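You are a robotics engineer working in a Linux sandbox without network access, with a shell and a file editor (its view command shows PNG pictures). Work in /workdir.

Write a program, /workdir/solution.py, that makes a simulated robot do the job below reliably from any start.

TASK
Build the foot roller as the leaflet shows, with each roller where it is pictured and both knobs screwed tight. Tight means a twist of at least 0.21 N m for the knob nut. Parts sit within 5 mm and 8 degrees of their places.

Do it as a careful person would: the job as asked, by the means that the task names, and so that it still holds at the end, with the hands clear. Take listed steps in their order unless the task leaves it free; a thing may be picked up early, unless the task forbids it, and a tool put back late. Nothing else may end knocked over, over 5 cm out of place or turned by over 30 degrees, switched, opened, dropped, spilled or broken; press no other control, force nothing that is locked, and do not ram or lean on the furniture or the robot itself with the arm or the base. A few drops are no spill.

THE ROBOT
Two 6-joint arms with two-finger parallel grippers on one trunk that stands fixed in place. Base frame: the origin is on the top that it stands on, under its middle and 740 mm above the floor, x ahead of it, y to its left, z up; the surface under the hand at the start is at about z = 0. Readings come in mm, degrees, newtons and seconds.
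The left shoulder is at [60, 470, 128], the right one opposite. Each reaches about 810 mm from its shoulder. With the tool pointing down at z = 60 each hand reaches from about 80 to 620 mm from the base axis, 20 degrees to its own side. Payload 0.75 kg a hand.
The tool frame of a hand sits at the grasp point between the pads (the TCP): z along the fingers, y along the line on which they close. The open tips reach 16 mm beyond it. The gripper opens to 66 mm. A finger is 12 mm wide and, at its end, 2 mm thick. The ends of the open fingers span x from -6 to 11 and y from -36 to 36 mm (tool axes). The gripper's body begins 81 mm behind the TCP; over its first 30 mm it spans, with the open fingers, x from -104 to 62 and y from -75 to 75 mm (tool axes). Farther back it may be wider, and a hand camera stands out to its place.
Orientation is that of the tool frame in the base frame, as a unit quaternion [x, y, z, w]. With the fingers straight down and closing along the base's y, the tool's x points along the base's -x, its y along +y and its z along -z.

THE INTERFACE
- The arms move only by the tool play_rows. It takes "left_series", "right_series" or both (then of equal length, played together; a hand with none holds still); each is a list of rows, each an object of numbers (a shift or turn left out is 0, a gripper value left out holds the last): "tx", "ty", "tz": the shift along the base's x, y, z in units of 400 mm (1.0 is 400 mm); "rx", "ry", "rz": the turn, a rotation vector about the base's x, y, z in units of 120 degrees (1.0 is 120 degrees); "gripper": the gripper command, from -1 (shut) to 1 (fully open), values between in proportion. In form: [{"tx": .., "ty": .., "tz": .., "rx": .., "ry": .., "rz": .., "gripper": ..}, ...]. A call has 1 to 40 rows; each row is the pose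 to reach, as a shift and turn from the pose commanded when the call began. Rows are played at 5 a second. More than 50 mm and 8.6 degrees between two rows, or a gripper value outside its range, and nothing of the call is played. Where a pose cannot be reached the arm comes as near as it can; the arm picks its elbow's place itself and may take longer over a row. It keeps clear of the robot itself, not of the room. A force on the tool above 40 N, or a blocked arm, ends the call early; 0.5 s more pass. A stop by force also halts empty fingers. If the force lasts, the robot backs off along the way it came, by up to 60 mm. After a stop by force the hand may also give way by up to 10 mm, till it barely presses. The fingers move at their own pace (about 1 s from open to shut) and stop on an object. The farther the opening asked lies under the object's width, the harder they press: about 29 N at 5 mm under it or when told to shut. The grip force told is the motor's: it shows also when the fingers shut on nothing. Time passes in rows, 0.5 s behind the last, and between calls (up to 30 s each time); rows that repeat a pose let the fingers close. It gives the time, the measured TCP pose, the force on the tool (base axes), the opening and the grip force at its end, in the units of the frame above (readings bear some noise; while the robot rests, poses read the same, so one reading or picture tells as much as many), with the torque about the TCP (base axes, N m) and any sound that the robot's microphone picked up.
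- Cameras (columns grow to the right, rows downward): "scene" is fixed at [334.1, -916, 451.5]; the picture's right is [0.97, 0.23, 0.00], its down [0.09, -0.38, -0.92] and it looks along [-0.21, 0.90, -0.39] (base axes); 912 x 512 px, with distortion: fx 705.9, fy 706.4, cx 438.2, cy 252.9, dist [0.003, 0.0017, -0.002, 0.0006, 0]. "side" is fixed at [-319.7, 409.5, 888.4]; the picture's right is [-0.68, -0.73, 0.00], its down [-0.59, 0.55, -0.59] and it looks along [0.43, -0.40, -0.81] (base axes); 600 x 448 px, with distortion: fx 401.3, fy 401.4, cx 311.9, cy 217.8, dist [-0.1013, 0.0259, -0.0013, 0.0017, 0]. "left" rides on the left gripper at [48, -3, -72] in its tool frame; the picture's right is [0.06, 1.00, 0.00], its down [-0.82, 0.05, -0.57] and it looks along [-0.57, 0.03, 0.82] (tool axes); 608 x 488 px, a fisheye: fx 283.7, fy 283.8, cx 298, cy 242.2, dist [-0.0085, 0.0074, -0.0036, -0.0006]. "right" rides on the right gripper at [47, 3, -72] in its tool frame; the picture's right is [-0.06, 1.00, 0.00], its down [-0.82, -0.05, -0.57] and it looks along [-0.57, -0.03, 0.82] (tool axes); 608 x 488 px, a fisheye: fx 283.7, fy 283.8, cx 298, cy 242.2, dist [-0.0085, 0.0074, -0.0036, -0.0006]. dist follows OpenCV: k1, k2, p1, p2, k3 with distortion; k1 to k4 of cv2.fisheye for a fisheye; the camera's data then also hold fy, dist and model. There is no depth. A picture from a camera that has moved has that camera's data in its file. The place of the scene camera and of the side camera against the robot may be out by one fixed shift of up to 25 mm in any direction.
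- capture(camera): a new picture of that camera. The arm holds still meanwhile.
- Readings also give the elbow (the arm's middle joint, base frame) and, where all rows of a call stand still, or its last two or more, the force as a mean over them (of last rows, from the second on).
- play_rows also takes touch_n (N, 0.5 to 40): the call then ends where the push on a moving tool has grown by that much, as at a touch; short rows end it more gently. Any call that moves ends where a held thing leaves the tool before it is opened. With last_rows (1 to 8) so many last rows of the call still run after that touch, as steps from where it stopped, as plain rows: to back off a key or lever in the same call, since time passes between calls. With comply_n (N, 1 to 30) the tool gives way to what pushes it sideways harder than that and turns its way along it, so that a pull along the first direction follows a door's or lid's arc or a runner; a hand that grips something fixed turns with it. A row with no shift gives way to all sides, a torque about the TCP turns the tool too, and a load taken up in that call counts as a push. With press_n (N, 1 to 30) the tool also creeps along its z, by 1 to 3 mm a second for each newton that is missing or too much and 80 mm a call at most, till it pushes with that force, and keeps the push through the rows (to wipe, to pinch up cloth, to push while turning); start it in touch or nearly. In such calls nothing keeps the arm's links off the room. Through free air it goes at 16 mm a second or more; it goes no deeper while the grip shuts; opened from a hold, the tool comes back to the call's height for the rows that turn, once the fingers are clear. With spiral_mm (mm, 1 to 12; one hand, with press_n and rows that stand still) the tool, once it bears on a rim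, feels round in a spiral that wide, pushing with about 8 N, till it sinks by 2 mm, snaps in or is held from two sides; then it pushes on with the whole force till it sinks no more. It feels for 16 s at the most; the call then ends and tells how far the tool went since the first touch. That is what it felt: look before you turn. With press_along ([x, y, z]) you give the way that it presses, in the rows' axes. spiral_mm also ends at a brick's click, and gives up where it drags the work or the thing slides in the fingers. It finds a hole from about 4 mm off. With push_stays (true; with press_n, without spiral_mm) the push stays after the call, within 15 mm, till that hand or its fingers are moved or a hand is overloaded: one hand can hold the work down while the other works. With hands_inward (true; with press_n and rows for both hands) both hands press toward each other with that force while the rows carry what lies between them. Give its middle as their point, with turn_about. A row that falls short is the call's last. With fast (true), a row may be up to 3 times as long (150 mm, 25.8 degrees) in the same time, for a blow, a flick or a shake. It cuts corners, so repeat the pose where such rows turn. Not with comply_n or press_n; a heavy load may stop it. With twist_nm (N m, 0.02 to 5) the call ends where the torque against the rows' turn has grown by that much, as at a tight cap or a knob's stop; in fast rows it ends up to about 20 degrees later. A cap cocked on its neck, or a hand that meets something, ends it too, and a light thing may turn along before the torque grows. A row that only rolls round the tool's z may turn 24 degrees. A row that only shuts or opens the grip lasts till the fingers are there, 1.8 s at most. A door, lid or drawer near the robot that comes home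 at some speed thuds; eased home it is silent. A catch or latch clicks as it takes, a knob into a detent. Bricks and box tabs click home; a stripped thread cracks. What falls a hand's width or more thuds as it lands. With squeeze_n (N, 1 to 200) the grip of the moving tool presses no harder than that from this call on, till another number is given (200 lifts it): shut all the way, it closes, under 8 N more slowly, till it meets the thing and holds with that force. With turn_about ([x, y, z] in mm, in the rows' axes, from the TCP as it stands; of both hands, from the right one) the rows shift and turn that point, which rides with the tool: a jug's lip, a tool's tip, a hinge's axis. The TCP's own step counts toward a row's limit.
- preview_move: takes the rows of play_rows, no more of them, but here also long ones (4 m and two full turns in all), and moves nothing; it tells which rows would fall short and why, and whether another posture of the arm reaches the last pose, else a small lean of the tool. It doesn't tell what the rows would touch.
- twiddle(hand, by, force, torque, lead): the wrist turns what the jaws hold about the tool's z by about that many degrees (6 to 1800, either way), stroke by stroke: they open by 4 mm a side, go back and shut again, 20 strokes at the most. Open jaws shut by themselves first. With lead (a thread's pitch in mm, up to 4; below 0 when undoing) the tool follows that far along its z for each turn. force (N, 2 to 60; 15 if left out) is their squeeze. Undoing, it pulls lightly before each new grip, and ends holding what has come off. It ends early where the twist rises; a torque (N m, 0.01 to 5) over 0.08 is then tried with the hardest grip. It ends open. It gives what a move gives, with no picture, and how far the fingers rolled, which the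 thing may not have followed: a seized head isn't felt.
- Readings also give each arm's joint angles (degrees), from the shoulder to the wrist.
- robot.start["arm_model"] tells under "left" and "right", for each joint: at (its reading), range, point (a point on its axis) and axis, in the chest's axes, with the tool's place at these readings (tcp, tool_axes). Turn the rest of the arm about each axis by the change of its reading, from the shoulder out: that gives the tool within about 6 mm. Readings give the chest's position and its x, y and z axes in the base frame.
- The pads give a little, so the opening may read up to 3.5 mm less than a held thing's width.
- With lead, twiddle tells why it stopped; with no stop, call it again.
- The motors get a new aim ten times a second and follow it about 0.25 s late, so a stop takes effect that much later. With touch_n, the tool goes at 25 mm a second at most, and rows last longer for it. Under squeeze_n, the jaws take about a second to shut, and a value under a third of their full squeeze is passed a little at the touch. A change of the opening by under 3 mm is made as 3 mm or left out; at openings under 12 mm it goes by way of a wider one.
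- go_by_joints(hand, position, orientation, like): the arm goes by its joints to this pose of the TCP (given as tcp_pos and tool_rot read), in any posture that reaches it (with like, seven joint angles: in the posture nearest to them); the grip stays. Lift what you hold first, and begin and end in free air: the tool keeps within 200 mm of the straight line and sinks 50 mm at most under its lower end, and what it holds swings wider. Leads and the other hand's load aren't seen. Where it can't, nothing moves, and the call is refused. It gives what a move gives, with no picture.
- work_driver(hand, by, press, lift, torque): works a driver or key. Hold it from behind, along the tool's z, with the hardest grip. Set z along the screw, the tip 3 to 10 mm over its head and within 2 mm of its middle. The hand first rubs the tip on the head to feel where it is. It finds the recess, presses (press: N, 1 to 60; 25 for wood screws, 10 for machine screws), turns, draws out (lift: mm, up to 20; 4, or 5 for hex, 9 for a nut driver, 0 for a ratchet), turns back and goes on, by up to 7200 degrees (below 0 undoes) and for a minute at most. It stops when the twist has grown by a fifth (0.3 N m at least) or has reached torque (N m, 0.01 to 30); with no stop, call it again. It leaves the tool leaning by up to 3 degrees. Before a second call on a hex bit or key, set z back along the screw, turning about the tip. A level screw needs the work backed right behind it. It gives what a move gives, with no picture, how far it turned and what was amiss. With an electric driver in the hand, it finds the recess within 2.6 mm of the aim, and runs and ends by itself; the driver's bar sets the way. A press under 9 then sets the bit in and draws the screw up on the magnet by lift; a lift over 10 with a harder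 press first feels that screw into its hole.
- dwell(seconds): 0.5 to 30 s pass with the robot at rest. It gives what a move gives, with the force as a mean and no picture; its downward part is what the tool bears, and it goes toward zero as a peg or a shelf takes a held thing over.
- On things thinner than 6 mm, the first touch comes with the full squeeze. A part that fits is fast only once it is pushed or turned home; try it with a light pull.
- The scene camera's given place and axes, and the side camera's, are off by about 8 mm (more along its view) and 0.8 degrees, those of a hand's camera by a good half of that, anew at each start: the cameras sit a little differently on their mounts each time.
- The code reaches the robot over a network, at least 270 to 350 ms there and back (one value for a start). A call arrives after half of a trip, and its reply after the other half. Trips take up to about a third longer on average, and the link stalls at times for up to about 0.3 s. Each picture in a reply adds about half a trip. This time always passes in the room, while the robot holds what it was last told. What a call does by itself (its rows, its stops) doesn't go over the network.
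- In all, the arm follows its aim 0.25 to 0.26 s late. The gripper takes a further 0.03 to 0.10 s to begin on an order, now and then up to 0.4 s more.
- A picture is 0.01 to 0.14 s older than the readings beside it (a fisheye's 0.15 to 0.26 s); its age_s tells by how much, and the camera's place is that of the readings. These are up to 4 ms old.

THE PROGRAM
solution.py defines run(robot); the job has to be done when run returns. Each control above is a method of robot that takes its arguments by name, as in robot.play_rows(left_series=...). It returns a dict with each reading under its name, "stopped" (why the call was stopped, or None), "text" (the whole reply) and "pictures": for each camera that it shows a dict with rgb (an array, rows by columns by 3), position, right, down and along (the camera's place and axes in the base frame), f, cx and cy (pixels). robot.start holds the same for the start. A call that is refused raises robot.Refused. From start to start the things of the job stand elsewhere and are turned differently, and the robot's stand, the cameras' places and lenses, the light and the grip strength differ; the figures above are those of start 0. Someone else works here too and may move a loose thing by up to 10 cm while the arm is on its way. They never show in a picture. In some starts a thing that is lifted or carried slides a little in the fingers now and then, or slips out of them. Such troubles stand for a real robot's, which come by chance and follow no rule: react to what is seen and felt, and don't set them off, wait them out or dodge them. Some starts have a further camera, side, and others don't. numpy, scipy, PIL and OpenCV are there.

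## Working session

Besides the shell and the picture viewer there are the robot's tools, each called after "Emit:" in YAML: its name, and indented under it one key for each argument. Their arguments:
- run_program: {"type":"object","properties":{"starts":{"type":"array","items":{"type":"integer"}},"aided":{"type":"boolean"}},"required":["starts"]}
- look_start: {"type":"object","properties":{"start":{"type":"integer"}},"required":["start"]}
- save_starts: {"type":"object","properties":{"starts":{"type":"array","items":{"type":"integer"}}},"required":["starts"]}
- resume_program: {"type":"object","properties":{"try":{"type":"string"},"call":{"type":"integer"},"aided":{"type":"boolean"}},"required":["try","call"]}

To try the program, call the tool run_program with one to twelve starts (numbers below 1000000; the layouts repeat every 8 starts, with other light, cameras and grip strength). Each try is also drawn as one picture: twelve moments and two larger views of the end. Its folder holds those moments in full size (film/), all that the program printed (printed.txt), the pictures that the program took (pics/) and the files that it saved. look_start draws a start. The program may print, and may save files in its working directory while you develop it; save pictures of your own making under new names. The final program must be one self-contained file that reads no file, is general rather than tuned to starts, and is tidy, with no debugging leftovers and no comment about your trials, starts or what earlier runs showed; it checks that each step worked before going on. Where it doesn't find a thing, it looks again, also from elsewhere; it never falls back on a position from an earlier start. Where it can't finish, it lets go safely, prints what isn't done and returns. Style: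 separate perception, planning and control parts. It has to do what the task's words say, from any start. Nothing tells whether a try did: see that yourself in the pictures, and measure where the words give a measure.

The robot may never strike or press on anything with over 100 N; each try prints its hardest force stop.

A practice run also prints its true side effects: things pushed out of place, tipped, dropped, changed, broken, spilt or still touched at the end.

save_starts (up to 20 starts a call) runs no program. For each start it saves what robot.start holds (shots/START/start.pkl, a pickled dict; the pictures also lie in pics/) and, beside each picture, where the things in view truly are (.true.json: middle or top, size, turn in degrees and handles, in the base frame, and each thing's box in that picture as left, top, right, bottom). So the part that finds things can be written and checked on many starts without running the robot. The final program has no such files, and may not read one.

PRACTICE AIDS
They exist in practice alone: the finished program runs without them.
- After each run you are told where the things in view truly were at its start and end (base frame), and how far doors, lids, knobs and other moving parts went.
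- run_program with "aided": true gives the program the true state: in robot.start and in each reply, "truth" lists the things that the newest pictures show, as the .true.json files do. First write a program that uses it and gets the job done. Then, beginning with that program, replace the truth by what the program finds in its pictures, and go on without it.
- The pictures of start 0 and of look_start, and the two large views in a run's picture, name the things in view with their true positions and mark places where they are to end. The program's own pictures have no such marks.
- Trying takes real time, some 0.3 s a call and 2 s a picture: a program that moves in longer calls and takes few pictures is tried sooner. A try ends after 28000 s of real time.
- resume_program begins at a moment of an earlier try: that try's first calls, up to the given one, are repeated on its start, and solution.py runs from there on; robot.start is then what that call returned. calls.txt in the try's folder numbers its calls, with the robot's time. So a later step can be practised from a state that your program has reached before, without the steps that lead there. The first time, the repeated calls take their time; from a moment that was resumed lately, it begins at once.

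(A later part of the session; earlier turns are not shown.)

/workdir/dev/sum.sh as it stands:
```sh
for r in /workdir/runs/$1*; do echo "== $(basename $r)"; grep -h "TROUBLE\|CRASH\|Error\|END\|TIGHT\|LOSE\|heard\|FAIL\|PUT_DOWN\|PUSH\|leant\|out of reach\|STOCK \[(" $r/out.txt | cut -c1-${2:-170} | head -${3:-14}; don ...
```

Emit:
run_program:
  starts: [112,113,114,115,116,117,118,119,120,121,122,123]

```text
start 112: the program ran to its end; ended at 1533 s after 726 calls; force stops 0; side effects: none; picture: runs/020_start112/film.png
truly, at the start (base frame, mm): roller frame middle [173.0, -23.0, 82.0], turned -96.0 degrees; axle middle [246.0, 236.0, 73.0], turned -93.0 degrees; axle middle [243.0, 190.0, 73.0], turned -93.0 degrees; axle middle [241.0, 144.0, 73.0], turned -93.0 degrees; ribbed roller middle [10.0, 141.0, 14.0], turned -88.0 degrees; knobbed roller middle [-3.0, -111.0, 14.0], turned -110.0 degrees; knobbed roller middle [82.0, -229.0, 14.0], turned -119.0 degrees; ribbed roller middle [102.0, 240.0, 14.0], turned -54.0 degrees; ribbed roller middle [170.0, 184.0, 14.0], turned -79.0 degrees; knobbed roller middle [92.0, -164.0, 14.0], turned -81.0 degrees; knobbed roller middle [166.0, -262.0, 14.0], turned -77.0 degrees; ribbed roller middle [164.0, 285.0, 14.0], turned -89.0 degrees; long roller middle [43.0, 339.0, 27.0], turned -101.0 degrees; long roller middle [114.0, -348.0, 27.0], turned -71.0 degrees; top cheek middle [232.0, -293.0, 10.0], turned -92.0 degrees; knob nut middle [85.0, 124.0, 13.0], turned -99.0 degrees
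truly, at the end (base frame, mm): roller frame middle [177.0, -24.0, 82.0], turned -98.0 degrees; axle middle [193.0, 26.0, 73.0], turned -113.0 degrees; axle middle [186.0, -25.0, 73.0], turned -97.0 degrees; axle middle [179.0, -77.0, 73.0], turned -97.0 degrees; ribbed roller middle [179.0, -77.0, 115.0], turned -66.0 degrees; knobbed roller middle [193.0, 27.0, 115.0], turned -131.0 degrees; knobbed roller middle [179.0, -77.0, 34.0], turned -113.0 degrees; ribbed roller middle [194.0, 27.0, 88.0], turned -78.0 degrees; ribbed roller middle [179.0, -76.0, 61.0], turned -83.0 degrees; knobbed roller middle [179.0, -76.0, 88.0], turned -90.0 degrees; knobbed roller middle [193.0, 27.0, 61.0], turned -70.0 degrees; ribbed roller middle [193.0, 26.0, 34.0], turned -131.0 degrees; long roller middle [187.0, -26.0, 101.0], turned 43.0 degrees; long roller middle [187.0, -25.0, 47.0], turned 146.0 degrees; top cheek middle [178.0, -23.0, 141.0], turned -98.0 degrees; knob nut middle [185.0, 73.0, 163.0], turned -97.0 degrees
The foot roller is built and both knobs are tight.

start 113: the program ran to its end; ended at 1620 s after 790 calls; force stops 0; side effects: none; picture: runs/020_start113/film.png
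truly, at the start (base frame, mm): roller frame middle [189.0, 16.0, 82.0], turned -87.0 degrees; axle middle [238.0, 339.0, 73.0], turned -98.0 degrees; axle middle [232.0, 294.0, 73.0], turned -98.0 degrees; axle middle [226.0, 248.0, 73.0], turned -98.0 degrees; ribbed roller middle [78.0, 128.0, 14.0], turned -73.0 degrees; knobbed roller middle [-2.0, -149.0, 14.0], turned -118.0 degrees; knobbed roller middle [35.0, -233.0, 14.0], turned -58.0 degrees; ribbed roller middle [-8.0, 230.0, 14.0], turned -88.0 degrees; ribbed roller middle [262.0, 82.0, 14.0], turned -77.0 degrees; knobbed roller middle [94.0, -118.0, 14.0], turned -103.0 degrees; knobbed roller middle [145.0, -241.0, 14.0], turned -78.0 degrees; ribbed roller middle [75.0, 195.0, 14.0], turned -129.0 degrees; long roller middle [140.0, 319.0, 27.0], turned -57.0 degrees; long roller middle [169.0, -348.0, 27.0], turned -63.0 degrees; top cheek middle [273.0, -295.0, 10.0], turned -109.0 degrees; knob nut middle [113.0, -35.0, 13.0], turned -118.0 degrees
truly, at the end (base frame, mm): roller frame middle [187.0, 18.0, 82.0], turned -87.0 degrees; axle middle [196.0, 19.0, 73.0], turned -132.0 degrees; axle middle [194.0, 71.0, 73.0], turned -134.0 degrees; axle middle [199.0, -33.0, 73.0], turned -86.0 degrees; ribbed roller middle [194.0, 70.0, 88.0], turned -70.0 degrees; knobbed roller middle [194.0, 70.0, 115.0], turned -145.0 degrees; knobbed roller middle [200.0, -34.0, 88.0], turned -57.0 degrees; ribbed roller middle [199.0, -34.0, 61.0], turned -86.0 degrees; ribbed roller middle [199.0, -33.0, 115.0], turned -31.0 degrees; knobbed roller middle [193.0, 71.0, 61.0], turned -84.0 degrees; knobbed roller middle [199.0, -33.0, 34.0], turned -57.0 degrees; ribbed roller middle [193.0, 71.0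, 34.0], turned -138.0 degrees; long roller middle [197.0, 19.0, 47.0], turned -72.0 degrees; long roller middle [197.0, 19.0, 101.0], turned -30.0 degrees; top cheek middle [187.0, 18.0, 141.0], turned -87.0 degrees; knob nut middle [186.0, -79.0, 163.0], turned -177.0 degrees
The foot roller is built and both knobs are tight.

start 114: the program ran to its end; ended at 1570 s after 769 calls; force stops 0; side effects: none; picture: runs/020_start114/film.png
truly, at the start (base frame, mm): roller frame middle [165.0, -18.0, 82.0], turned 97.0 degrees; axle middle [71.0, -320.0, 73.0], turned 92.0 degrees; axle middle [70.0, -274.0, 73.0], turned 92.0 degrees; axle middle [69.0, -228.0, 73.0], turned 92.0 degrees; ribbed roller middle [256.0, -167.0, 14.0], turned 70.0 degrees; knobbed roller middle [289.0, 87.0, 14.0], turned 93.0 degrees; knobbed roller middle [223.0, 136.0, 14.0], turned 97.0 degrees; ribbed roller middle [270.0, -236.0, 14.0], turned 69.0 degrees; ribbed roller middle [3.0, -165.0, 14.0], turned 82.0 degrees; knobbed roller middle [145.0, 189.0, 14.0], turned 95.0 degrees; knobbed roller middle [171.0, 262.0, 14.0], turned 99.0 degrees; ribbed roller middle [181.0, -266.0, 14.0], turned 110.0 degrees; long roller middle [150.0, -343.0, 27.0], turned 81.0 degrees; long roller middle [176.0, 360.0, 27.0], turned 108.0 degrees; top cheek middle [52.0, 199.0, 10.0], turned 102.0 degrees; knob nut middle [243.0, -98.0, 13.0], turned 113.0 degrees
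truly, at the end (base frame, mm): roller frame middle [167.0, -18.0, 82.0], turned 96.0 degrees; axle middle [153.0, 33.0, 73.0], turned 96.0 degrees; axle middle [158.0, -18.0, 73.0], turned 83.0 degrees; axle middle [164.0, -70.0, 73.0], turned 6.0 degrees; ribbed roller middle [153.0, 34.0, 61.0], turned 89.0 degrees; knobbed roller middle [163.0, -71.0, 61.0], turned 80.0 degrees; knobbed roller middle [163.0, -70.0, 115.0], turned 71.0 degrees; ribbed roller middle [153.0, 34.0, 115.0], turned 107.0 degrees; ribbed roller middle [163.0, -71.0, 34.0], turned 76.0 degrees; knobbed roller middle [152.0, 33.0, 34.0], turned 89.0 degrees; knobbed roller middle [153.0, 33.0, 88.0], turned 71.0 degrees; ribbed roller middle [163.0, -71.0, 88.0], turned 147.0 degrees; long roller middle [158.0, -18.0, 47.0], turned 142.0 degrees; long roller middle [158.0, -18.0, 101.0], turned 68.0 degrees; top cheek middle [167.0, -18.0, 141.0], turned 96.0 degrees; knob nut middle [163.0, 80.0, 163.0], turned 37.0 degrees
The foot roller is built and both knobs are tight.

start 115: the program ran to its end; ended at 1501 s after 737 calls; force stops 0; side effects: none; picture: runs/020_start115/film.png
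truly, at the start (base frame, mm): roller frame middle [158.0, 7.0, 82.0], turned -111.0 degrees; axle middle [365.0, 258.0, 73.0], turned -120.0 degrees; axle middle [342.0, 218.0, 73.0], turned -120.0 degrees; axle middle [319.0, 178.0, 73.0], turned -120.0 degrees; ribbed roller middle [58.0, 176.0, 14.0], turned -101.0 degrees; knobbed roller middle [26.0, -177.0, 14.0], turned -77.0 degrees; knobbed roller middle [104.0, -277.0, 14.0], turned -89.0 degrees; ribbed roller middle [84.0, 286.0, 14.0], turned -92.0 degrees; ribbed roller middle [232.0, 171.0, 14.0], turned -84.0 degrees; knobbed roller middle [93.0, -185.0, 14.0], turned -115.0 degrees; knobbed roller middle [166.0, -213.0, 14.0], turned -90.0 degrees; ribbed roller middle [146.0, 269.0, 14.0], turned -122.0 degrees; long roller middle [221.0, 367.0, 27.0], turned -57.0 degrees; long roller middle [71.0, -347.0, 27.0], turned -86.0 degrees; top cheek middle [263.0, -290.0, 10.0], turned -97.0 degrees; knob nut middle [52.0, 96.0, 13.0], turned -72.0 degrees
truly, at the end (base frame, mm): roller frame middle [159.0, 8.0, 82.0], turned -112.0 degrees; axle middle [148.0, -44.0, 73.0], turned -141.0 degrees; axle middle [167.0, 4.0, 73.0], turned -143.0 degrees; axle middle [186.0, 53.0, 73.0], turned -147.0 degrees; ribbed roller middle [186.0, 52.0, 88.0], turned -121.0 degrees; knobbed roller middle [186.0, 52.0, 61.0], turned -90.0 degrees; knobbed roller middle [186.0, 52.0, 115.0], turned -6.0 degrees; ribbed roller middle [148.0, -44.0, 115.0], turned 142.0 degrees; ribbed roller middle [148.0, -44.0, 61.0], turned -124.0 degrees; knobbed roller middle [148.0, -43.0, 88.0], turned -120.0 degrees; knobbed roller middle [148.0, -45.0, 34.0], turned -68.0 degrees; ribbed roller middle [186.0, 52.0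, 34.0], turned 174.0 degrees; long roller middle [167.0, 5.0, 47.0], turned -128.0 degrees; long roller middle [168.0, 4.0, 101.0], turned 43.0 degrees; top cheek middle [159.0, 7.0, 141.0], turned -112.0 degrees; knob nut middle [189.0, 100.0, 164.0], turned -38.0 degrees
The foot roller is built and both knobs are tight.

start 116: the program ran to its end; ended at 1581 s after 763 calls; force stops 0; side effects: none; picture: runs/020_start116/film.png
truly, at the start (base frame, mm): roller frame middle [188.0, 21.0, 82.0], turned -86.0 degrees; axle middle [363.0, 259.0, 73.0], turned -126.0 degrees; axle middle [337.0, 222.0, 73.0], turned -126.0 degrees; axle middle [310.0, 184.0, 73.0], turned -126.0 degrees; ribbed roller middle [26.0, 184.0, 14.0], turned -68.0 degrees; knobbed roller middle [87.0, -109.0, 14.0], turned -105.0 degrees; knobbed roller middle [63.0, -186.0, 14.0], turned -123.0 degrees; ribbed roller middle [30.0, 258.0, 14.0], turned -78.0 degrees; ribbed roller middle [295.0, 55.0, 14.0], turned -59.0 degrees; knobbed roller middle [151.0, -177.0, 14.0], turned -102.0 degrees; knobbed roller middle [157.0, -253.0, 14.0], turned -69.0 degrees; ribbed roller middle [214.0, 207.0, 14.0], turned -103.0 degrees; long roller middle [157.0, 360.0, 27.0], turned -119.0 degrees; long roller middle [149.0, -368.0, 27.0], turned -104.0 degrees; top cheek middle [231.0, -260.0, 10.0], turned -94.0 degrees; knob nut middle [73.0, 116.0, 13.0], turned -59.0 degrees
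truly, at the end (base frame, mm): roller frame middle [186.0, 19.0, 82.0], turned -87.0 degrees; axle middle [198.0, -33.0, 73.0], turned -130.0 degrees; axle middle [195.0, 19.0, 73.0], turned -134.0 degrees; axle middle [192.0, 71.0, 73.0], turned -132.0 degrees; ribbed roller middle [198.0, -32.0, 61.0], turned -78.0 degrees; knobbed roller middle [192.0, 70.0, 61.0], turned -131.0 degrees; knobbed roller middle [192.0, 70.0, 115.0], turned -132.0 degrees; ribbed roller middle [198.0, -33.0, 115.0], turned -73.0 degrees; ribbed roller middle [192.0, 70.0, 88.0], turned -85.0 degrees; knobbed roller middle [197.0, -33.0, 34.0], turned -89.0 degrees; knobbed roller middle [197.0, -33.0, 88.0], turned -35.0 degrees; ribbed roller middle [192.0, 71.0, 34.0], turned -142.0 degrees; long roller middle [195.0, 19.0, 47.0], turned 2.0 degrees; long roller middle [194.0, 19.0, 101.0], turned 154.0 degrees; top cheek middle [186.0, 19.0, 141.0], turned -87.0 degrees; knob nut middle [175.0, 115.0, 164.0], turned -101.0 degrees
The foot roller is built and both knobs are tight.

start 117: the program ran to its end; ended at 1559 s after 760 calls; force stops 0; side effects: none; picture: runs/020_start117/film.png
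truly, at the start (base frame, mm): roller frame middle [170.0, -9.0, 82.0], turned 100.0 degrees; axle middle [-20.0, -223.0, 73.0], turned 78.0 degrees; axle middle [-11.0, -178.0, 73.0], turned 78.0 degrees; axle middle [-1.0, -133.0, 73.0], turned 78.0 degrees; ribbed roller middle [252.0, -128.0, 14.0], turned 68.0 degrees; knobbed roller middle [235.0, 187.0, 14.0], turned 76.0 degrees; knobbed roller middle [331.0, 193.0, 14.0], turned 122.0 degrees; ribbed roller middle [204.0, -226.0, 14.0], turned 104.0 degrees; ribbed roller middle [69.0, -107.0, 14.0], turned 71.0 degrees; knobbed roller middle [152.0, 159.0, 14.0], turned 90.0 degrees; knobbed roller middle [139.0, 232.0, 14.0], turned 114.0 degrees; ribbed roller middle [81.0, -271.0, 14.0], turned 94.0 degrees; long roller middle [261.0, -329.0, 27.0], turned 60.0 degrees; long roller middle [236.0, 313.0, 27.0], turned 62.0 degrees; top cheek middle [-2.0, 230.0, 10.0], turned 75.0 degrees; knob nut middle [282.0, -63.0, 13.0], turned 129.0 degrees
truly, at the end (base frame, mm): roller frame middle [170.0, -8.0, 82.0], turned 99.0 degrees; axle middle [153.0, 42.0, 73.0], turned 54.0 degrees; axle middle [161.0, -10.0, 73.0], turned 51.0 degrees; axle middle [169.0, -61.0, 73.0], turned -81.0 degrees; ribbed roller middle [153.0, 42.0, 115.0], turned 62.0 degrees; knobbed roller middle [153.0, 42.0, 34.0], turned 71.0 degrees; knobbed roller middle [153.0, 42.0, 88.0], turned 87.0 degrees; ribbed roller middle [153.0, 42.0, 61.0], turned 116.0 degrees; ribbed roller middle [170.0, -62.0, 88.0], turned 110.0 degrees; knobbed roller middle [170.0, -61.0, 61.0], turned 88.0 degrees; knobbed roller middle [169.0, -62.0, 115.0], turned 107.0 degrees; ribbed roller middle [169.0, -61.0, 34.0], turned 86.0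 degrees; long roller middle [162.0, -10.0, 101.0], turned 115.0 degrees; long roller middle [161.0, -10.0, 47.0], turned 27.0 degrees; top cheek middle [170.0, -9.0, 141.0], turned 99.0 degrees; knob nut middle [191.0, -103.0, 164.0], turned 98.0 degrees
left knob nut: the knob nut is not where it was
The foot roller is built and both knobs are tight.

start 118: the program ran to its end; ended at 1436 s after 719 calls; force stops 0; side effects: none; picture: runs/020_start118/film.png
truly, at the start (base frame, mm): roller frame middle [183.0, 72.0, 82.0], turned -91.0 degrees; axle middle [267.0, 389.0, 73.0], turned -91.0 degrees; axle middle [266.0, 343.0, 73.0], turned -91.0 degrees; axle middle [266.0, 297.0, 73.0], turned -91.0 degrees; ribbed roller middle [-22.0, 168.0, 14.0], turned -113.0 degrees; knobbed roller middle [100.0, 23.0, 14.0], turned -58.0 degrees; knobbed roller middle [91.0, -107.0, 14.0], turned -122.0 degrees; ribbed roller middle [76.0, 345.0, 14.0], turned -110.0 degrees; ribbed roller middle [163.0, 231.0, 14.0], turned -107.0 degrees; knobbed roller middle [175.0, -93.0, 14.0], turned -83.0 degrees; knobbed roller middle [166.0, -174.0, 14.0], turned -103.0 degrees; ribbed roller middle [185.0, 296.0, 14.0], turned -68.0 degrees; long roller middle [234.0, 458.0, 27.0], turned -113.0 degrees; long roller middle [58.0, -243.0, 27.0], turned -70.0 degrees; top cheek middle [262.0, -185.0, 10.0], turned -86.0 degrees; knob nut middle [58.0, 155.0, 13.0], turned -108.0 degrees
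truly, at the end (base frame, mm): roller frame middle [182.0, 73.0, 82.0], turned -92.0 degrees; axle middle [191.0, 73.0, 73.0], turned -136.0 degrees; axle middle [193.0, 125.0, 73.0], turned -122.0 degrees; axle middle [190.0, 21.0, 73.0], turned -91.0 degrees; ribbed roller middle [192.0, 124.0, 88.0], turned -100.0 degrees; knobbed roller middle [190.0, 20.0, 34.0], turned 32.0 degrees; knobbed roller middle [192.0, 125.0, 61.0], turned -106.0 degrees; ribbed roller middle [190.0, 21.0, 115.0], turned 25.0 degrees; ribbed roller middle [192.0, 125.0, 34.0], turned 176.0 degrees; knobbed roller middle [190.0, 21.0, 88.0], turned -73.0 degrees; knobbed roller middle [193.0, 125.0, 115.0], turned -120.0 degrees; ribbed roller middle [190.0, 20.0, 61.0], turned -80.0 degrees; long roller middle [192.0, 73.0, 47.0], turned 169.0 degrees; long roller middle [191.0, 73.0, 101.0], turned -86.0 degrees; top cheek middle [182.0, 72.0, 141.0], turned -91.0 degrees; knob nut middle [174.0, -24.0, 163.0], turned -149.0 degrees
The foot roller is built and both knobs are tight.

start 119: the program ran to its end; ended at 1500 s after 734 calls; force stops 0; side effects: none; picture: runs/020_start119/film.png
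truly, at the start (base frame, mm): roller frame middle [194.0, 5.0, 82.0], turned -92.0 degrees; axle middle [286.0, 194.0, 73.0], turned -89.0 degrees; axle middle [287.0, 148.0, 73.0], turned -89.0 degrees; axle middle [288.0, 102.0, 73.0], turned -89.0 degrees; ribbed roller middle [34.0, 199.0, 14.0], turned -93.0 degrees; knobbed roller middle [50.0, -114.0, 14.0], turned -53.0 degrees; knobbed roller middle [51.0, -253.0, 14.0], turned -112.0 degrees; ribbed roller middle [64.0, 278.0, 14.0], turned -74.0 degrees; ribbed roller middle [112.0, 155.0, 14.0], turned -79.0 degrees; knobbed roller middle [289.0, -62.0, 14.0], turned -72.0 degrees; knobbed roller middle [158.0, -214.0, 14.0], turned -70.0 degrees; ribbed roller middle [177.0, 229.0, 14.0], turned -107.0 degrees; long roller middle [250.0, 354.0, 27.0], turned -93.0 degrees; long roller middle [70.0, -322.0, 27.0], turned -64.0 degrees; top cheek middle [248.0, -280.0, 10.0], turned -94.0 degrees; knob nut middle [27.0, 93.0, 13.0], turned -84.0 degrees
truly, at the end (base frame, mm): roller frame middle [195.0, 5.0, 82.0], turned -92.0 degrees; axle middle [206.0, 56.0, 73.0], turned -107.0 degrees; axle middle [204.0, 4.0, 73.0], turned -90.0 degrees; axle middle [202.0, -47.0, 73.0], turned -90.0 degrees; ribbed roller middle [206.0, 56.0, 88.0], turned -94.0 degrees; knobbed roller middle [205.0, 56.0, 61.0], turned -44.0 degrees; knobbed roller middle [206.0, 56.0, 115.0], turned -160.0 degrees; ribbed roller middle [202.0, -48.0, 115.0], turned 179.0 degrees; ribbed roller middle [202.0, -48.0, 61.0], turned -76.0 degrees; knobbed roller middle [202.0, -48.0, 34.0], turned -71.0 degrees; knobbed roller middle [202.0, -48.0, 88.0], turned -59.0 degrees; ribbed roller middle [206.0, 56.0, 34.0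], turned -142.0 degrees; long roller middle [204.0, 4.0, 47.0], turned -135.0 degrees; long roller middle [204.0, 4.0, 101.0], turned 115.0 degrees; top cheek middle [195.0, 5.0, 141.0], turned -92.0 degrees; knob nut middle [193.0, 102.0, 164.0], turned -104.0 degrees
The foot roller is built and both knobs are tight.

start 120: the program ran to its end; ended at 1637 s after 780 calls; force stops 0; side effects: none; picture: runs/020_start120/film.png
truly, at the start (base frame, mm): roller frame middle [173.0, -23.0, 82.0], turned -96.0 degrees; axle middle [246.0, 236.0, 73.0], turned -93.0 degrees; axle middle [243.0, 190.0, 73.0], turned -93.0 degrees; axle middle [241.0, 144.0, 73.0], turned -93.0 degrees; ribbed roller middle [10.0, 141.0, 14.0], turned -88.0 degrees; knobbed roller middle [-3.0, -111.0, 14.0], turned -110.0 degrees; knobbed roller middle [82.0, -229.0, 14.0], turned -119.0 degrees; ribbed roller middle [102.0, 240.0, 14.0], turned -54.0 degrees; ribbed roller middle [170.0, 184.0, 14.0], turned -79.0 degrees; knobbed roller middle [92.0, -164.0, 14.0], turned -81.0 degrees; knobbed roller middle [166.0, -262.0, 14.0], turned -77.0 degrees; ribbed roller middle [164.0, 285.0, 14.0], turned -89.0 degrees; long roller middle [43.0, 339.0, 27.0], turned -101.0 degrees; long roller middle [114.0, -348.0, 27.0], turned -71.0 degrees; top cheek middle [232.0, -293.0, 10.0], turned -92.0 degrees; knob nut middle [85.0, 124.0, 13.0], turned -99.0 degrees
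truly, at the end (base frame, mm): roller frame middle [171.0, -23.0, 82.0], turned -97.0 degrees; axle middle [187.0, 27.0, 73.0], turned -112.0 degrees; axle middle [180.0, -25.0, 73.0], turned -91.0 degrees; axle middle [174.0, -76.0, 73.0], turned -94.0 degrees; ribbed roller middle [174.0, -77.0, 115.0], turned -65.0 degrees; knobbed roller middle [186.0, 26.0, 61.0], turned -144.0 degrees; knobbed roller middle [186.0, 26.0, 115.0], turned -127.0 degrees; ribbed roller middle [186.0, 26.0, 88.0], turned -75.0 degrees; ribbed roller middle [173.0, -77.0, 61.0], turned -81.0 degrees; knobbed roller middle [174.0, -77.0, 88.0], turned -91.0 degrees; knobbed roller middle [174.0, -77.0, 34.0], turned -22.0 degrees; ribbed roller middle [187.0, 26.0, 34.0], turned -129.0 degrees; long roller middle [180.0, -25.0, 101.0], turned 55.0 degrees; long roller middle [181.0, -25.0, 47.0], turned 132.0 degrees; top cheek middle [172.0, -23.0, 141.0], turned -97.0 degrees; knob nut middle [177.0, 74.0, 164.0], turned -96.0 degrees
The foot roller is built and both knobs are tight.

start 121: the program ran to its end; ended at 1733 s after 854 calls; force stops 0; side effects: none; picture: runs/020_start121/film.png
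truly, at the start (base frame, mm): roller frame middle [189.0, 16.0, 82.0], turned -87.0 degrees; axle middle [237.0, 339.0, 73.0], turned -98.0 degrees; axle middle [231.0, 294.0, 73.0], turned -98.0 degrees; axle middle [225.0, 248.0, 73.0], turned -98.0 degrees; ribbed roller middle [78.0, 128.0, 14.0], turned -73.0 degrees; knobbed roller middle [-2.0, -149.0, 14.0], turned -118.0 degrees; knobbed roller middle [35.0, -233.0, 14.0], turned -58.0 degrees; ribbed roller middle [-8.0, 230.0, 14.0], turned -88.0 degrees; ribbed roller middle [262.0, 82.0, 14.0], turned -77.0 degrees; knobbed roller middle [94.0, -118.0, 14.0], turned -103.0 degrees; knobbed roller middle [145.0, -241.0, 14.0], turned -78.0 degrees; ribbed roller middle [75.0, 195.0, 14.0], turned -129.0 degrees; long roller middle [140.0, 319.0, 27.0], turned -57.0 degrees; long roller middle [169.0, -348.0, 27.0], turned -63.0 degrees; top cheek middle [273.0, -295.0, 10.0], turned -109.0 degrees; knob nut middle [113.0, -35.0, 13.0], turned -118.0 degrees
truly, at the end (base frame, mm): roller frame middle [187.0, 17.0, 82.0], turned -88.0 degrees; axle middle [196.0, 17.0, 73.0], turned -130.0 degrees; axle middle [194.0, 69.0, 73.0], turned -99.0 degrees; axle middle [199.0, -35.0, 73.0], turned -87.0 degrees; ribbed roller middle [194.0, 69.0, 34.0], turned -85.0 degrees; knobbed roller middle [198.0, -35.0, 34.0], turned -129.0 degrees; knobbed roller middle [198.0, -35.0, 88.0], turned -58.0 degrees; ribbed roller middle [194.0, 70.0, 88.0], turned -69.0 degrees; ribbed roller middle [198.0, -35.0, 115.0], turned -30.0 degrees; knobbed roller middle [194.0, 70.0, 61.0], turned -74.0 degrees; knobbed roller middle [194.0, 70.0, 115.0], turned -76.0 degrees; ribbed roller middle [199.0, -35.0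, 61.0], turned -138.0 degrees; long roller middle [196.0, 17.0, 47.0], turned -73.0 degrees; long roller middle [197.0, 18.0, 101.0], turned -30.0 degrees; top cheek middle [188.0, 16.0, 141.0], turned -88.0 degrees; knob nut middle [185.0, -81.0, 163.0], turned -177.0 degrees
The foot roller is built and both knobs are tight.

start 122: the program ran to its end; ended at 1600 s after 779 calls; force stops 0; side effects: none; picture: runs/020_start122/film.png
truly, at the start (base frame, mm): roller frame middle [165.0, -18.0, 82.0], turned 97.0 degrees; axle middle [71.0, -320.0, 73.0], turned 92.0 degrees; axle middle [70.0, -274.0, 73.0], turned 92.0 degrees; axle middle [69.0, -228.0, 73.0], turned 92.0 degrees; ribbed roller middle [256.0, -167.0, 14.0], turned 70.0 degrees; knobbed roller middle [289.0, 87.0, 14.0], turned 93.0 degrees; knobbed roller middle [223.0, 136.0, 14.0], turned 97.0 degrees; ribbed roller middle [270.0, -236.0, 14.0], turned 69.0 degrees; ribbed roller middle [3.0, -165.0, 14.0], turned 82.0 degrees; knobbed roller middle [145.0, 189.0, 14.0], turned 95.0 degrees; knobbed roller middle [171.0, 262.0, 14.0], turned 99.0 degrees; ribbed roller middle [181.0, -266.0, 14.0], turned 110.0 degrees; long roller middle [150.0, -343.0, 27.0], turned 81.0 degrees; long roller middle [176.0, 360.0, 27.0], turned 108.0 degrees; top cheek middle [52.0, 199.0, 10.0], turned 102.0 degrees; knob nut middle [243.0, -98.0, 13.0], turned 113.0 degrees
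truly, at the end (base frame, mm): roller frame middle [166.0, -20.0, 82.0], turned 96.0 degrees; axle middle [152.0, 31.0, 73.0], turned 93.0 degrees; axle middle [157.0, -21.0, 73.0], turned 79.0 degrees; axle middle [162.0, -73.0, 73.0], turned -8.0 degrees; ribbed roller middle [163.0, -73.0, 88.0], turned 105.0 degrees; knobbed roller middle [163.0, -73.0, 61.0], turned 82.0 degrees; knobbed roller middle [152.0, 31.0, 88.0], turned 71.0 degrees; ribbed roller middle [152.0, 31.0, 115.0], turned 106.0 degrees; ribbed roller middle [163.0, -73.0, 34.0], turned 78.0 degrees; knobbed roller middle [152.0, 31.0, 34.0], turned 87.0 degrees; knobbed roller middle [163.0, -73.0, 115.0], turned 72.0 degrees; ribbed roller middle [152.0, 31.0, 61.0], turned 133.0 degrees; long roller middle [158.0, -22.0, 47.0], turned 111.0 degrees; long roller middle [158.0, -21.0, 101.0], turned 82.0 degrees; top cheek middle [165.0, -20.0, 141.0], turned 95.0 degrees; knob nut middle [181.0, -116.0, 163.0], turned -26.0 degrees
The foot roller is built and both knobs are tight.

start 123: the program ran to its end; ended at 1754 s after 891 calls; force stops 0; side effects: none; picture: runs/020_start123/film.png
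truly, at the start (base frame, mm): roller frame middle [158.0, 7.0, 82.0], turned -111.0 degrees; axle middle [365.0, 258.0, 73.0], turned -120.0 degrees; axle middle [342.0, 218.0, 73.0], turned -120.0 degrees; axle middle [319.0, 178.0, 73.0], turned -120.0 degrees; ribbed roller middle [58.0, 176.0, 14.0], turned -101.0 degrees; knobbed roller middle [26.0, -177.0, 14.0], turned -77.0 degrees; knobbed roller middle [104.0, -277.0, 14.0], turned -89.0 degrees; ribbed roller middle [84.0, 286.0, 14.0], turned -92.0 degrees; ribbed roller middle [232.0, 171.0, 14.0], turned -84.0 degrees; knobbed roller middle [93.0, -185.0, 14.0], turned -115.0 degrees; knobbed roller middle [166.0, -213.0, 14.0], turned -90.0 degrees; ribbed roller middle [146.0, 269.0, 14.0], turned -122.0 degrees; long roller middle [221.0, 367.0, 27.0], turned -57.0 degrees; long roller middle [71.0, -347.0, 27.0], turned -86.0 degrees; top cheek middle [263.0, -290.0, 10.0], turned -97.0 degrees; knob nut middle [52.0, 96.0, 13.0], turned -72.0 degrees
truly, at the end (base frame, mm): roller frame middle [159.0, 4.0, 82.0], turned -116.0 degrees; axle middle [144.0, -47.0, 73.0], turned -147.0 degrees; axle middle [167.0, 0.0, 73.0], turned -150.0 degrees; axle middle [190.0, 47.0, 73.0], turned -161.0 degrees; ribbed roller middle [190.0, 46.0, 88.0], turned -125.0 degrees; knobbed roller middle [190.0, 47.0, 115.0], turned -103.0 degrees; knobbed roller middle [144.0, -47.0, 34.0], turned -85.0 degrees; ribbed roller middle [144.0, -46.0, 115.0], turned 142.0 degrees; ribbed roller middle [144.0, -47.0, 61.0], turned -132.0 degrees; knobbed roller middle [144.0, -46.0, 88.0], turned -126.0 degrees; knobbed roller middle [190.0, 46.0, 61.0], turned -102.0 degrees; ribbed roller middle [190.0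, 46.0, 34.0], turned 167.0 degrees; long roller middle [167.0, -1.0, 47.0], turned -132.0 degrees; long roller middle [166.0, 0.0, 101.0], turned 56.0 degrees; top cheek middle [159.0, 4.0, 141.0], turned -116.0 degrees; knob nut middle [197.0, 94.0, 163.0], turned -76.0 degrees
left knob nut: the knob nut is no longer between the fingers
The foot roller is built and both knobs are tight.
```

```bash
cd /workdir/dev; sh sum.sh 020 130 20 | grep -v "END\|TIGHT" | sed 's/  */ /g' | grep -B1 "^#" | grep -v "^--" | cut -c1-120; grep -h TIGHT ../runs/020*/out.txt | awk '{printf $4" "}'; echo; grep -c line_up ../runs/020*/out.txt | cut -d: -f2 | xargs; grep -c "STOCK [0-9]" ../runs/020*/out.txt | cut -d: -f2 | xargs; grep "no longer" -B9 -A2 ../runs/020_start123/out.txt | sed 's/  */ /g' | cut -c1-130
```

```text
== 020_start113
#68 181s PUT_DOWN
#89 229s PUT_DOWN
== 020_start114
#68 180s PUT_DOWN
== 020_start116
#69 181s PUT_DOWN
== 020_start117
#450 950s track knob nut FAIL 0.06/38 [282.8 -59.6 0.7 -5.8 0.0] d [ 0.9 -0.2 0.0] 
#450 950s STOCK [('knob nut', array([ 329.1, -114.1, 0.0, -6.0, 0.0]), '')] missing []
#450 950s LOSE knob nut [282.8 -59.6 0.7 -5.8 0.0]
#450 950s TROUBLE the knob nut is not where it was
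== 020_start121
#69 184s PUT_DOWN
#92 233s PUT_DOWN
#286 630s track_seated axle FAIL 0.00/0 [196.6 71.8 4.3 -86.9 0.2] d [ 0.0 0.0 -0.0] 
== 020_start122
#68 180s PUT_DOWN
#159 362s track knob nut FAIL 0.00/0 [278.7 -49.5 0.1 29.7 0.0] d [0.0 0.0 0.0] 
#159 362s LOSE knob nut [278.7 -49.5 0.1 29.7 0.0]
#241 528s STOCK [('knob nut', array([278.5, -52.4, 0.0, -15.4, 0.0]), '')] missing []
#294 637s track knob nut FAIL 0.02/19 [290.6 27.8 1.5 -0.7 0.0] d [-0.1 -0.0 -0.0] 
#294 637s LOSE knob nut [290.6 27.8 1.5 -0.7 0.0]
#348 747s STOCK [('knob nut', array([238.8, 31.1, -0.0, 0.6, 0.0]), '')] missing []
#382 817s PUT_DOWN
== 020_start123
#607 1225s TROUBLE the knob nut is no longer between the fingers
#722 1442s track_held knob nut FAIL 0.42/96 [121.6 -58.5 183.2 36.8 0.3] d [ 0.1 0.4 -0.2] 
#730 1455s track_held knob nut FAIL 0.43/96 [118.9 -82.8 158.5 37.1 0.2] d [-0.0 0.3 -0.2] 
0.59 0.56 0.52 0.51 0.55 0.52 0.52 0.51 0.52 0.52 0.52 0.53 0.54 0.50 0.50 0.52 0.53 0.51 0.51 0.51 0.54 0.50 0.50 0.53 
16 16 19 16 18 16 16 17 16 20 16 19
1 1 1 1 1 1 1 1 1 1 1 1
#599 1214s roll q6 18.2 aim 21.2 twist 0.39 open 28.1 F [3.3 7.4 2.4] [195.8 107.6 173.0]
#600 1215s roll q6 22.6 aim 25.2 twist 0.23 open 27.0 F [ 4.0 11.2 3.4] [196.6 108.6 172.8]
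#601 1217s roll q6 26.4 aim 29.2 twist 0.32 open 26.3 F [3.2 9.5 3.1] [197.4 109.1 172.9]
#602 1218s roll q6 30.1 aim 33.2 twist 0.42 open 25.7 F [ 5.6 11.5 2.0] [198.4 109.4 172.8]
#603 1220s roll q6 34.2 aim 37.2 twist 0.39 open 25.2 F [ 5.3 11.0 3.6] [199.5 110.4 172.9]
#604 1221s roll q6 38.8 aim 41.2 twist 0.31 open 24.2 F [ 6.5 12.3 0.7] [201.2 110.8 173.0]
#605 1222s roll q6 42.4 aim 45.2 twist 0.39 open 23.1 F [ 7.5 12.2 3.7] [201.6 111.0 173.0]
#606 1224s roll q6 45.8 aim 49.2 twist 0.44 open 22.4 F [ 7.3 12.7 3.6] [202.3 111.5 172.9]
#607 1225s roll q6 50.6 aim 53.2 twist 0.24 open 20.5 F [ 6.0 14.8 1.2] [203.2 111.7 172.9]
#607 1225s TROUBLE the knob nut is no longer between the fingers
#616 1245s SEARCH [203.2 111.7 172.9]
#628 1282s close_on top cheek right [ 133.1 -65.5 147.2 -110.3 145.0] cost 0.0
```

```bash
cd /workdir/dev; f=../runs/020_start123/out.txt; grep "no longer" -B200 $f | grep "close_on knob\|seated knob\|grip" | tail -4 | sed 's/  */ /g' | cut -c1-110; grep "no longer" -B24 $f | head -15 | sed 's/  */ /g' | cut -d' ' -f1,3- | cut -c1-100; echo; grep -m1 TIGHT -B8 $f | sed 's/  */ /g' | cut -d' ' -f1,3- | cut -c1-100; echo; for r in ../runs/0{17,18,20}*; do grep TIGHT -B1 $r/out.txt | grep roll | sed 's/.*open \([0-9.]*\) .* \([0-9.]*\)]$/\1@\2/'; done | xargs
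```

```text
#484 1007s close_on knob nut left [188.1 100.8 177.6 175.3 180.0] cost 0.1
#487 1013s track_seated knob nut ok 0.77/61 [188.8 102.1 155.3 -35.1 0.0] d [-0.6 1.0 -1.3] 
#489 1016s track_seated knob nut ok 0.70/84 [188.6 102.4 155.8 -35.0 0.0] d [0.1 0.0 0.5] 
#492 1023s grip 29.6 20.7
#584 roll q6 -41.5 aim -38.8 twist 0.36 open 30.7 F [ 0.3 -1.6 -0.4] [189.0 101.9 173.3]
#585 roll q6 -37.1 aim -34.8 twist 0.30 open 30.4 F [-0.1 -0.9 -1.9] [189.0 102.0 173.3]
#586 roll q6 -33.0 aim -30.8 twist 0.25 open 30.4 F [0.0 2.0 0.1] [189.0 102.0 173.3]
#587 roll q6 -29.4 aim -26.8 twist 0.34 open 30.4 F [ 0.2 0.7 -0.1] [189.1 102.0 173.2]
#588 roll q6 -25.7 aim -22.8 twist 0.42 open 30.4 F [0.5 1.2 1.0] [189.2 102.1 173.3]
#589 roll q6 -21.9 aim -18.8 twist 0.47 open 30.4 F [ 0.4 1.5 -1.1] [189.3 102.3 173.3]
#590 roll q6 -18.0 aim -14.8 twist 0.39 open 30.4 F [ 0.5 2.1 -0.5] [190.3 102.7 173.2]
#591 roll q6 -12.9 aim -10.8 twist 0.26 open 30.7 F [-0.7 3.7 6.4] [190.8 103.2 173.2]
#592 roll q6 -9.3 aim -6.8 twist 0.30 open 30.4 F [1.1 2.1 7.7] [191.1 103.7 173.1]
#593 roll q6 -5.9 aim -2.8 twist 0.37 open 30.2 F [1.5 3.3 7.9] [191.4 104.2 173.1]
#594 roll q6 -1.9 aim 1.2 twist 0.36 open 30.2 F [1.2 2.9 5.0] [191.9 104.9 172.9]
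#595 roll q6 2.3 aim 5.2 twist 0.48 open 29.9 F [0.3 5.1 4.5] [192.7 105.3 173.2]
#596 roll q6 6.5 aim 9.2 twist 0.36 open 29.4 F [1.4 7.1 4.8] [193.5 105.8 172.9]
#597 roll q6 10.6 aim 13.2 twist 0.35 open 28.9 F [2.3 5.8 5.8] [194.1 106.6 172.9]
#598 roll q6 14.2 aim 17.2 twist 0.38 open 28.6 F [2.6 6.2 4.4] [194.6 107.3 173.2]

#649 roll q6 23.7 aim 26.4 twist 0.32 open 29.9 F [-0.2 0.0 -3.6] [195.4 95.9 170.1]
#650 roll q6 27.9 aim 30.4 twist 0.33 open 29.9 F [0.5 0.1 0.0] [195.4 95.9 170.1]
#651 roll q6 31.7 aim 34.4 twist 0.35 open 29.9 F [-0.8 0.7 -1.8] [195.4 96.0 170.0]
#652 roll q6 35.4 aim 38.4 twist 0.39 open 29.9 F [ 1.7 -1.3 7.7] [195.4 96.0 170.0]
#653 roll q6 39.4 aim 42.4 twist 0.37 open 29.9 F [ 0.0 -1.4 -0.6] [195.4 96.0 170.0]
#654 roll q6 43.0 aim 46.4 twist 0.45 open 29.9 F [-0.1 -3.0 3.6] [195.5 95.9 169.9]
#655 roll q6 47.3 aim 50.4 twist 0.44 open 29.9 F [ 0.5 -0.7 -4.3] [195.5 96.0 170.0]
#656 roll q6 50.8 aim 54.4 twist 0.50 open 29.9 F [ 0.2 -0.8 1.3] [195.6 95.9 169.9]
#656 TIGHT 0.50

30.2@176.8 30.5@176.1 30.4@172.2 30.1@171.5 30.4@173.5 29.7@170.3 30.2@171.6 30.2@174.6 29.9@171.4 30.1@172.4 30.4@171.8 30.1@172.6 30.6@173.9 30.4@173.1 30.4@176.1 30.4@176.7 30.2@172.9 30.2@172.0 30.3@172.7 30.3@174.7 30.2@175.2 30.2@175.8 30.4@171.6 29.4@171.4 30.6@172.7 30.4@172.2 30.4@173.8 30.4@174.4 30.4@171.9 30.4@171.2 30.4@173.2 29.4@170.0 30.1@170.5 30.6@175.7 29.7@171.8 30.2@172.8 30.2@174.0 30.0@172.4 30.5@173.5 29.6@173.0 30.4@172.8 30.4@171.6 30.5@172.2 30.4@172.9 30.4@173.7 30.5@172.7 30.5@173.7 30.4@172.8 30.4@174.5 30.4@175.5 30.4@173.1 30.1@172.3 30.1@175.9 30.3@174.3 29.9@170.8 30.2@172.6 29.8@170.1 30.4@171.5 29.9@169.9 30.4@173.4 30.4@174.7 29.9@169.9 29.9@173.8
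```

```bash
cd /workdir/dev; python3 - <<'E'
import glob,re,numpy as np
rows=[]
for r in sorted(glob.glob('/workdir/runs/0[12][780]*')):
    if '/010' in r: continue
    free=[];st=[];g=0
    for l in open(r+'/out.txt'):
        w=l.split()
        if len(w)>2 and w[2]=='grip': g=float(w[4]); free=[];st=[]; stop=False
        if 'torque grew' in l: stop=True
        if len(w)>2 and w[2]=='roll': (st if stop else free).append((float(w[4]),float(w[8])))
        if 'TIGHT' in l or 'no longer' in l:
            f=[x[1] for x in free[:14]] or [0]; rows.append((len(st),r[-3:],g,np.mean(f),np.std(f),[x[1] for x in st]))
print('base',np.percentile([r[3] for r in rows if r[3]],[0,50,100]).round(3),'noise',np.percentile([r[4] for r in rows if r[3]],[0,50,100]).round(3),'grip',np.percentile([r[2] for r in rows],[0,10,50,100]))
print(sorted(r[0] for r in rows))
for r in sorted(rows)[-6:]+sorted(rows,key=lambda r:r[2])[2:6]: print(r[1],r[2],'%.2f'%r[3],*['%d'%round(100*x) for x in r[5][:22]])
E
```

```text
base [0.028 0.042 0.055] noise [0.011 0.021 0.03 ] grip [20.7  22.6  29.85 33.5 ]
[3, 6, 6, 6, 7, 7, 7, 7, 7, 7, 7, 7, 7, 7, 7, 7, 7, 7, 8, 8, 8, 8, 9, 9, 10, 10, 10, 10, 11, 13, 13, 13, 14, 14, 14, 14, 15, 15, 15, 15, 15, 15, 16, 16, 16, 16, 16, 16, 16, 16, 16, 17, 17, 17, 17, 18, 18, 19, 19, 21, 29, 39, 40, 47]
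117 29.8 0.04 -10 14 19 22 24 28 31 36 38 39 37 39 39 43 40 47 43 47 53
112 22.9 0.04 -16 -15 18 19 25 27 31 32 35 39 41 45 37 30 37 43 46 48 49 47 56
123 20.7 0.04 -15 23 34 38 40 36 30 25 34 42 47 39 26 30 37 36 48 36 35 38 39 23
123 20.7 0.04 -15 23 34 38 40 36 30 25 34 42 47 39 26 30 37 36 48 36 35 38 39 23
123 21.5 0.03 -13 -15 22 21 24 21 27 31 32 33 35 40 42 45 43 37 33 26 34 39 49 36
111 21.3 0.04 -25 25 34 37 36 30 30 38 45 40 42 34 31 29 37 45 45 38 31 27 34 47
111 21.3 0.04 -25 25 34 37 36 30 30 38 45 40 42 34 31 29 37 45 45 38 31 27 34 47
123 21.5 0.03 -13 -15 22 21 24 21 27 31 32 33 35 40 42 45 43 37 33 26 34 39 49 36
111 21.8 0.04 -14 20 16 21 28 29 30 32 36 36 35 27 33 40 41 43 45 50
116 22.5 0.03 -11 -22 24 30 40 44 38 34 49 52
```

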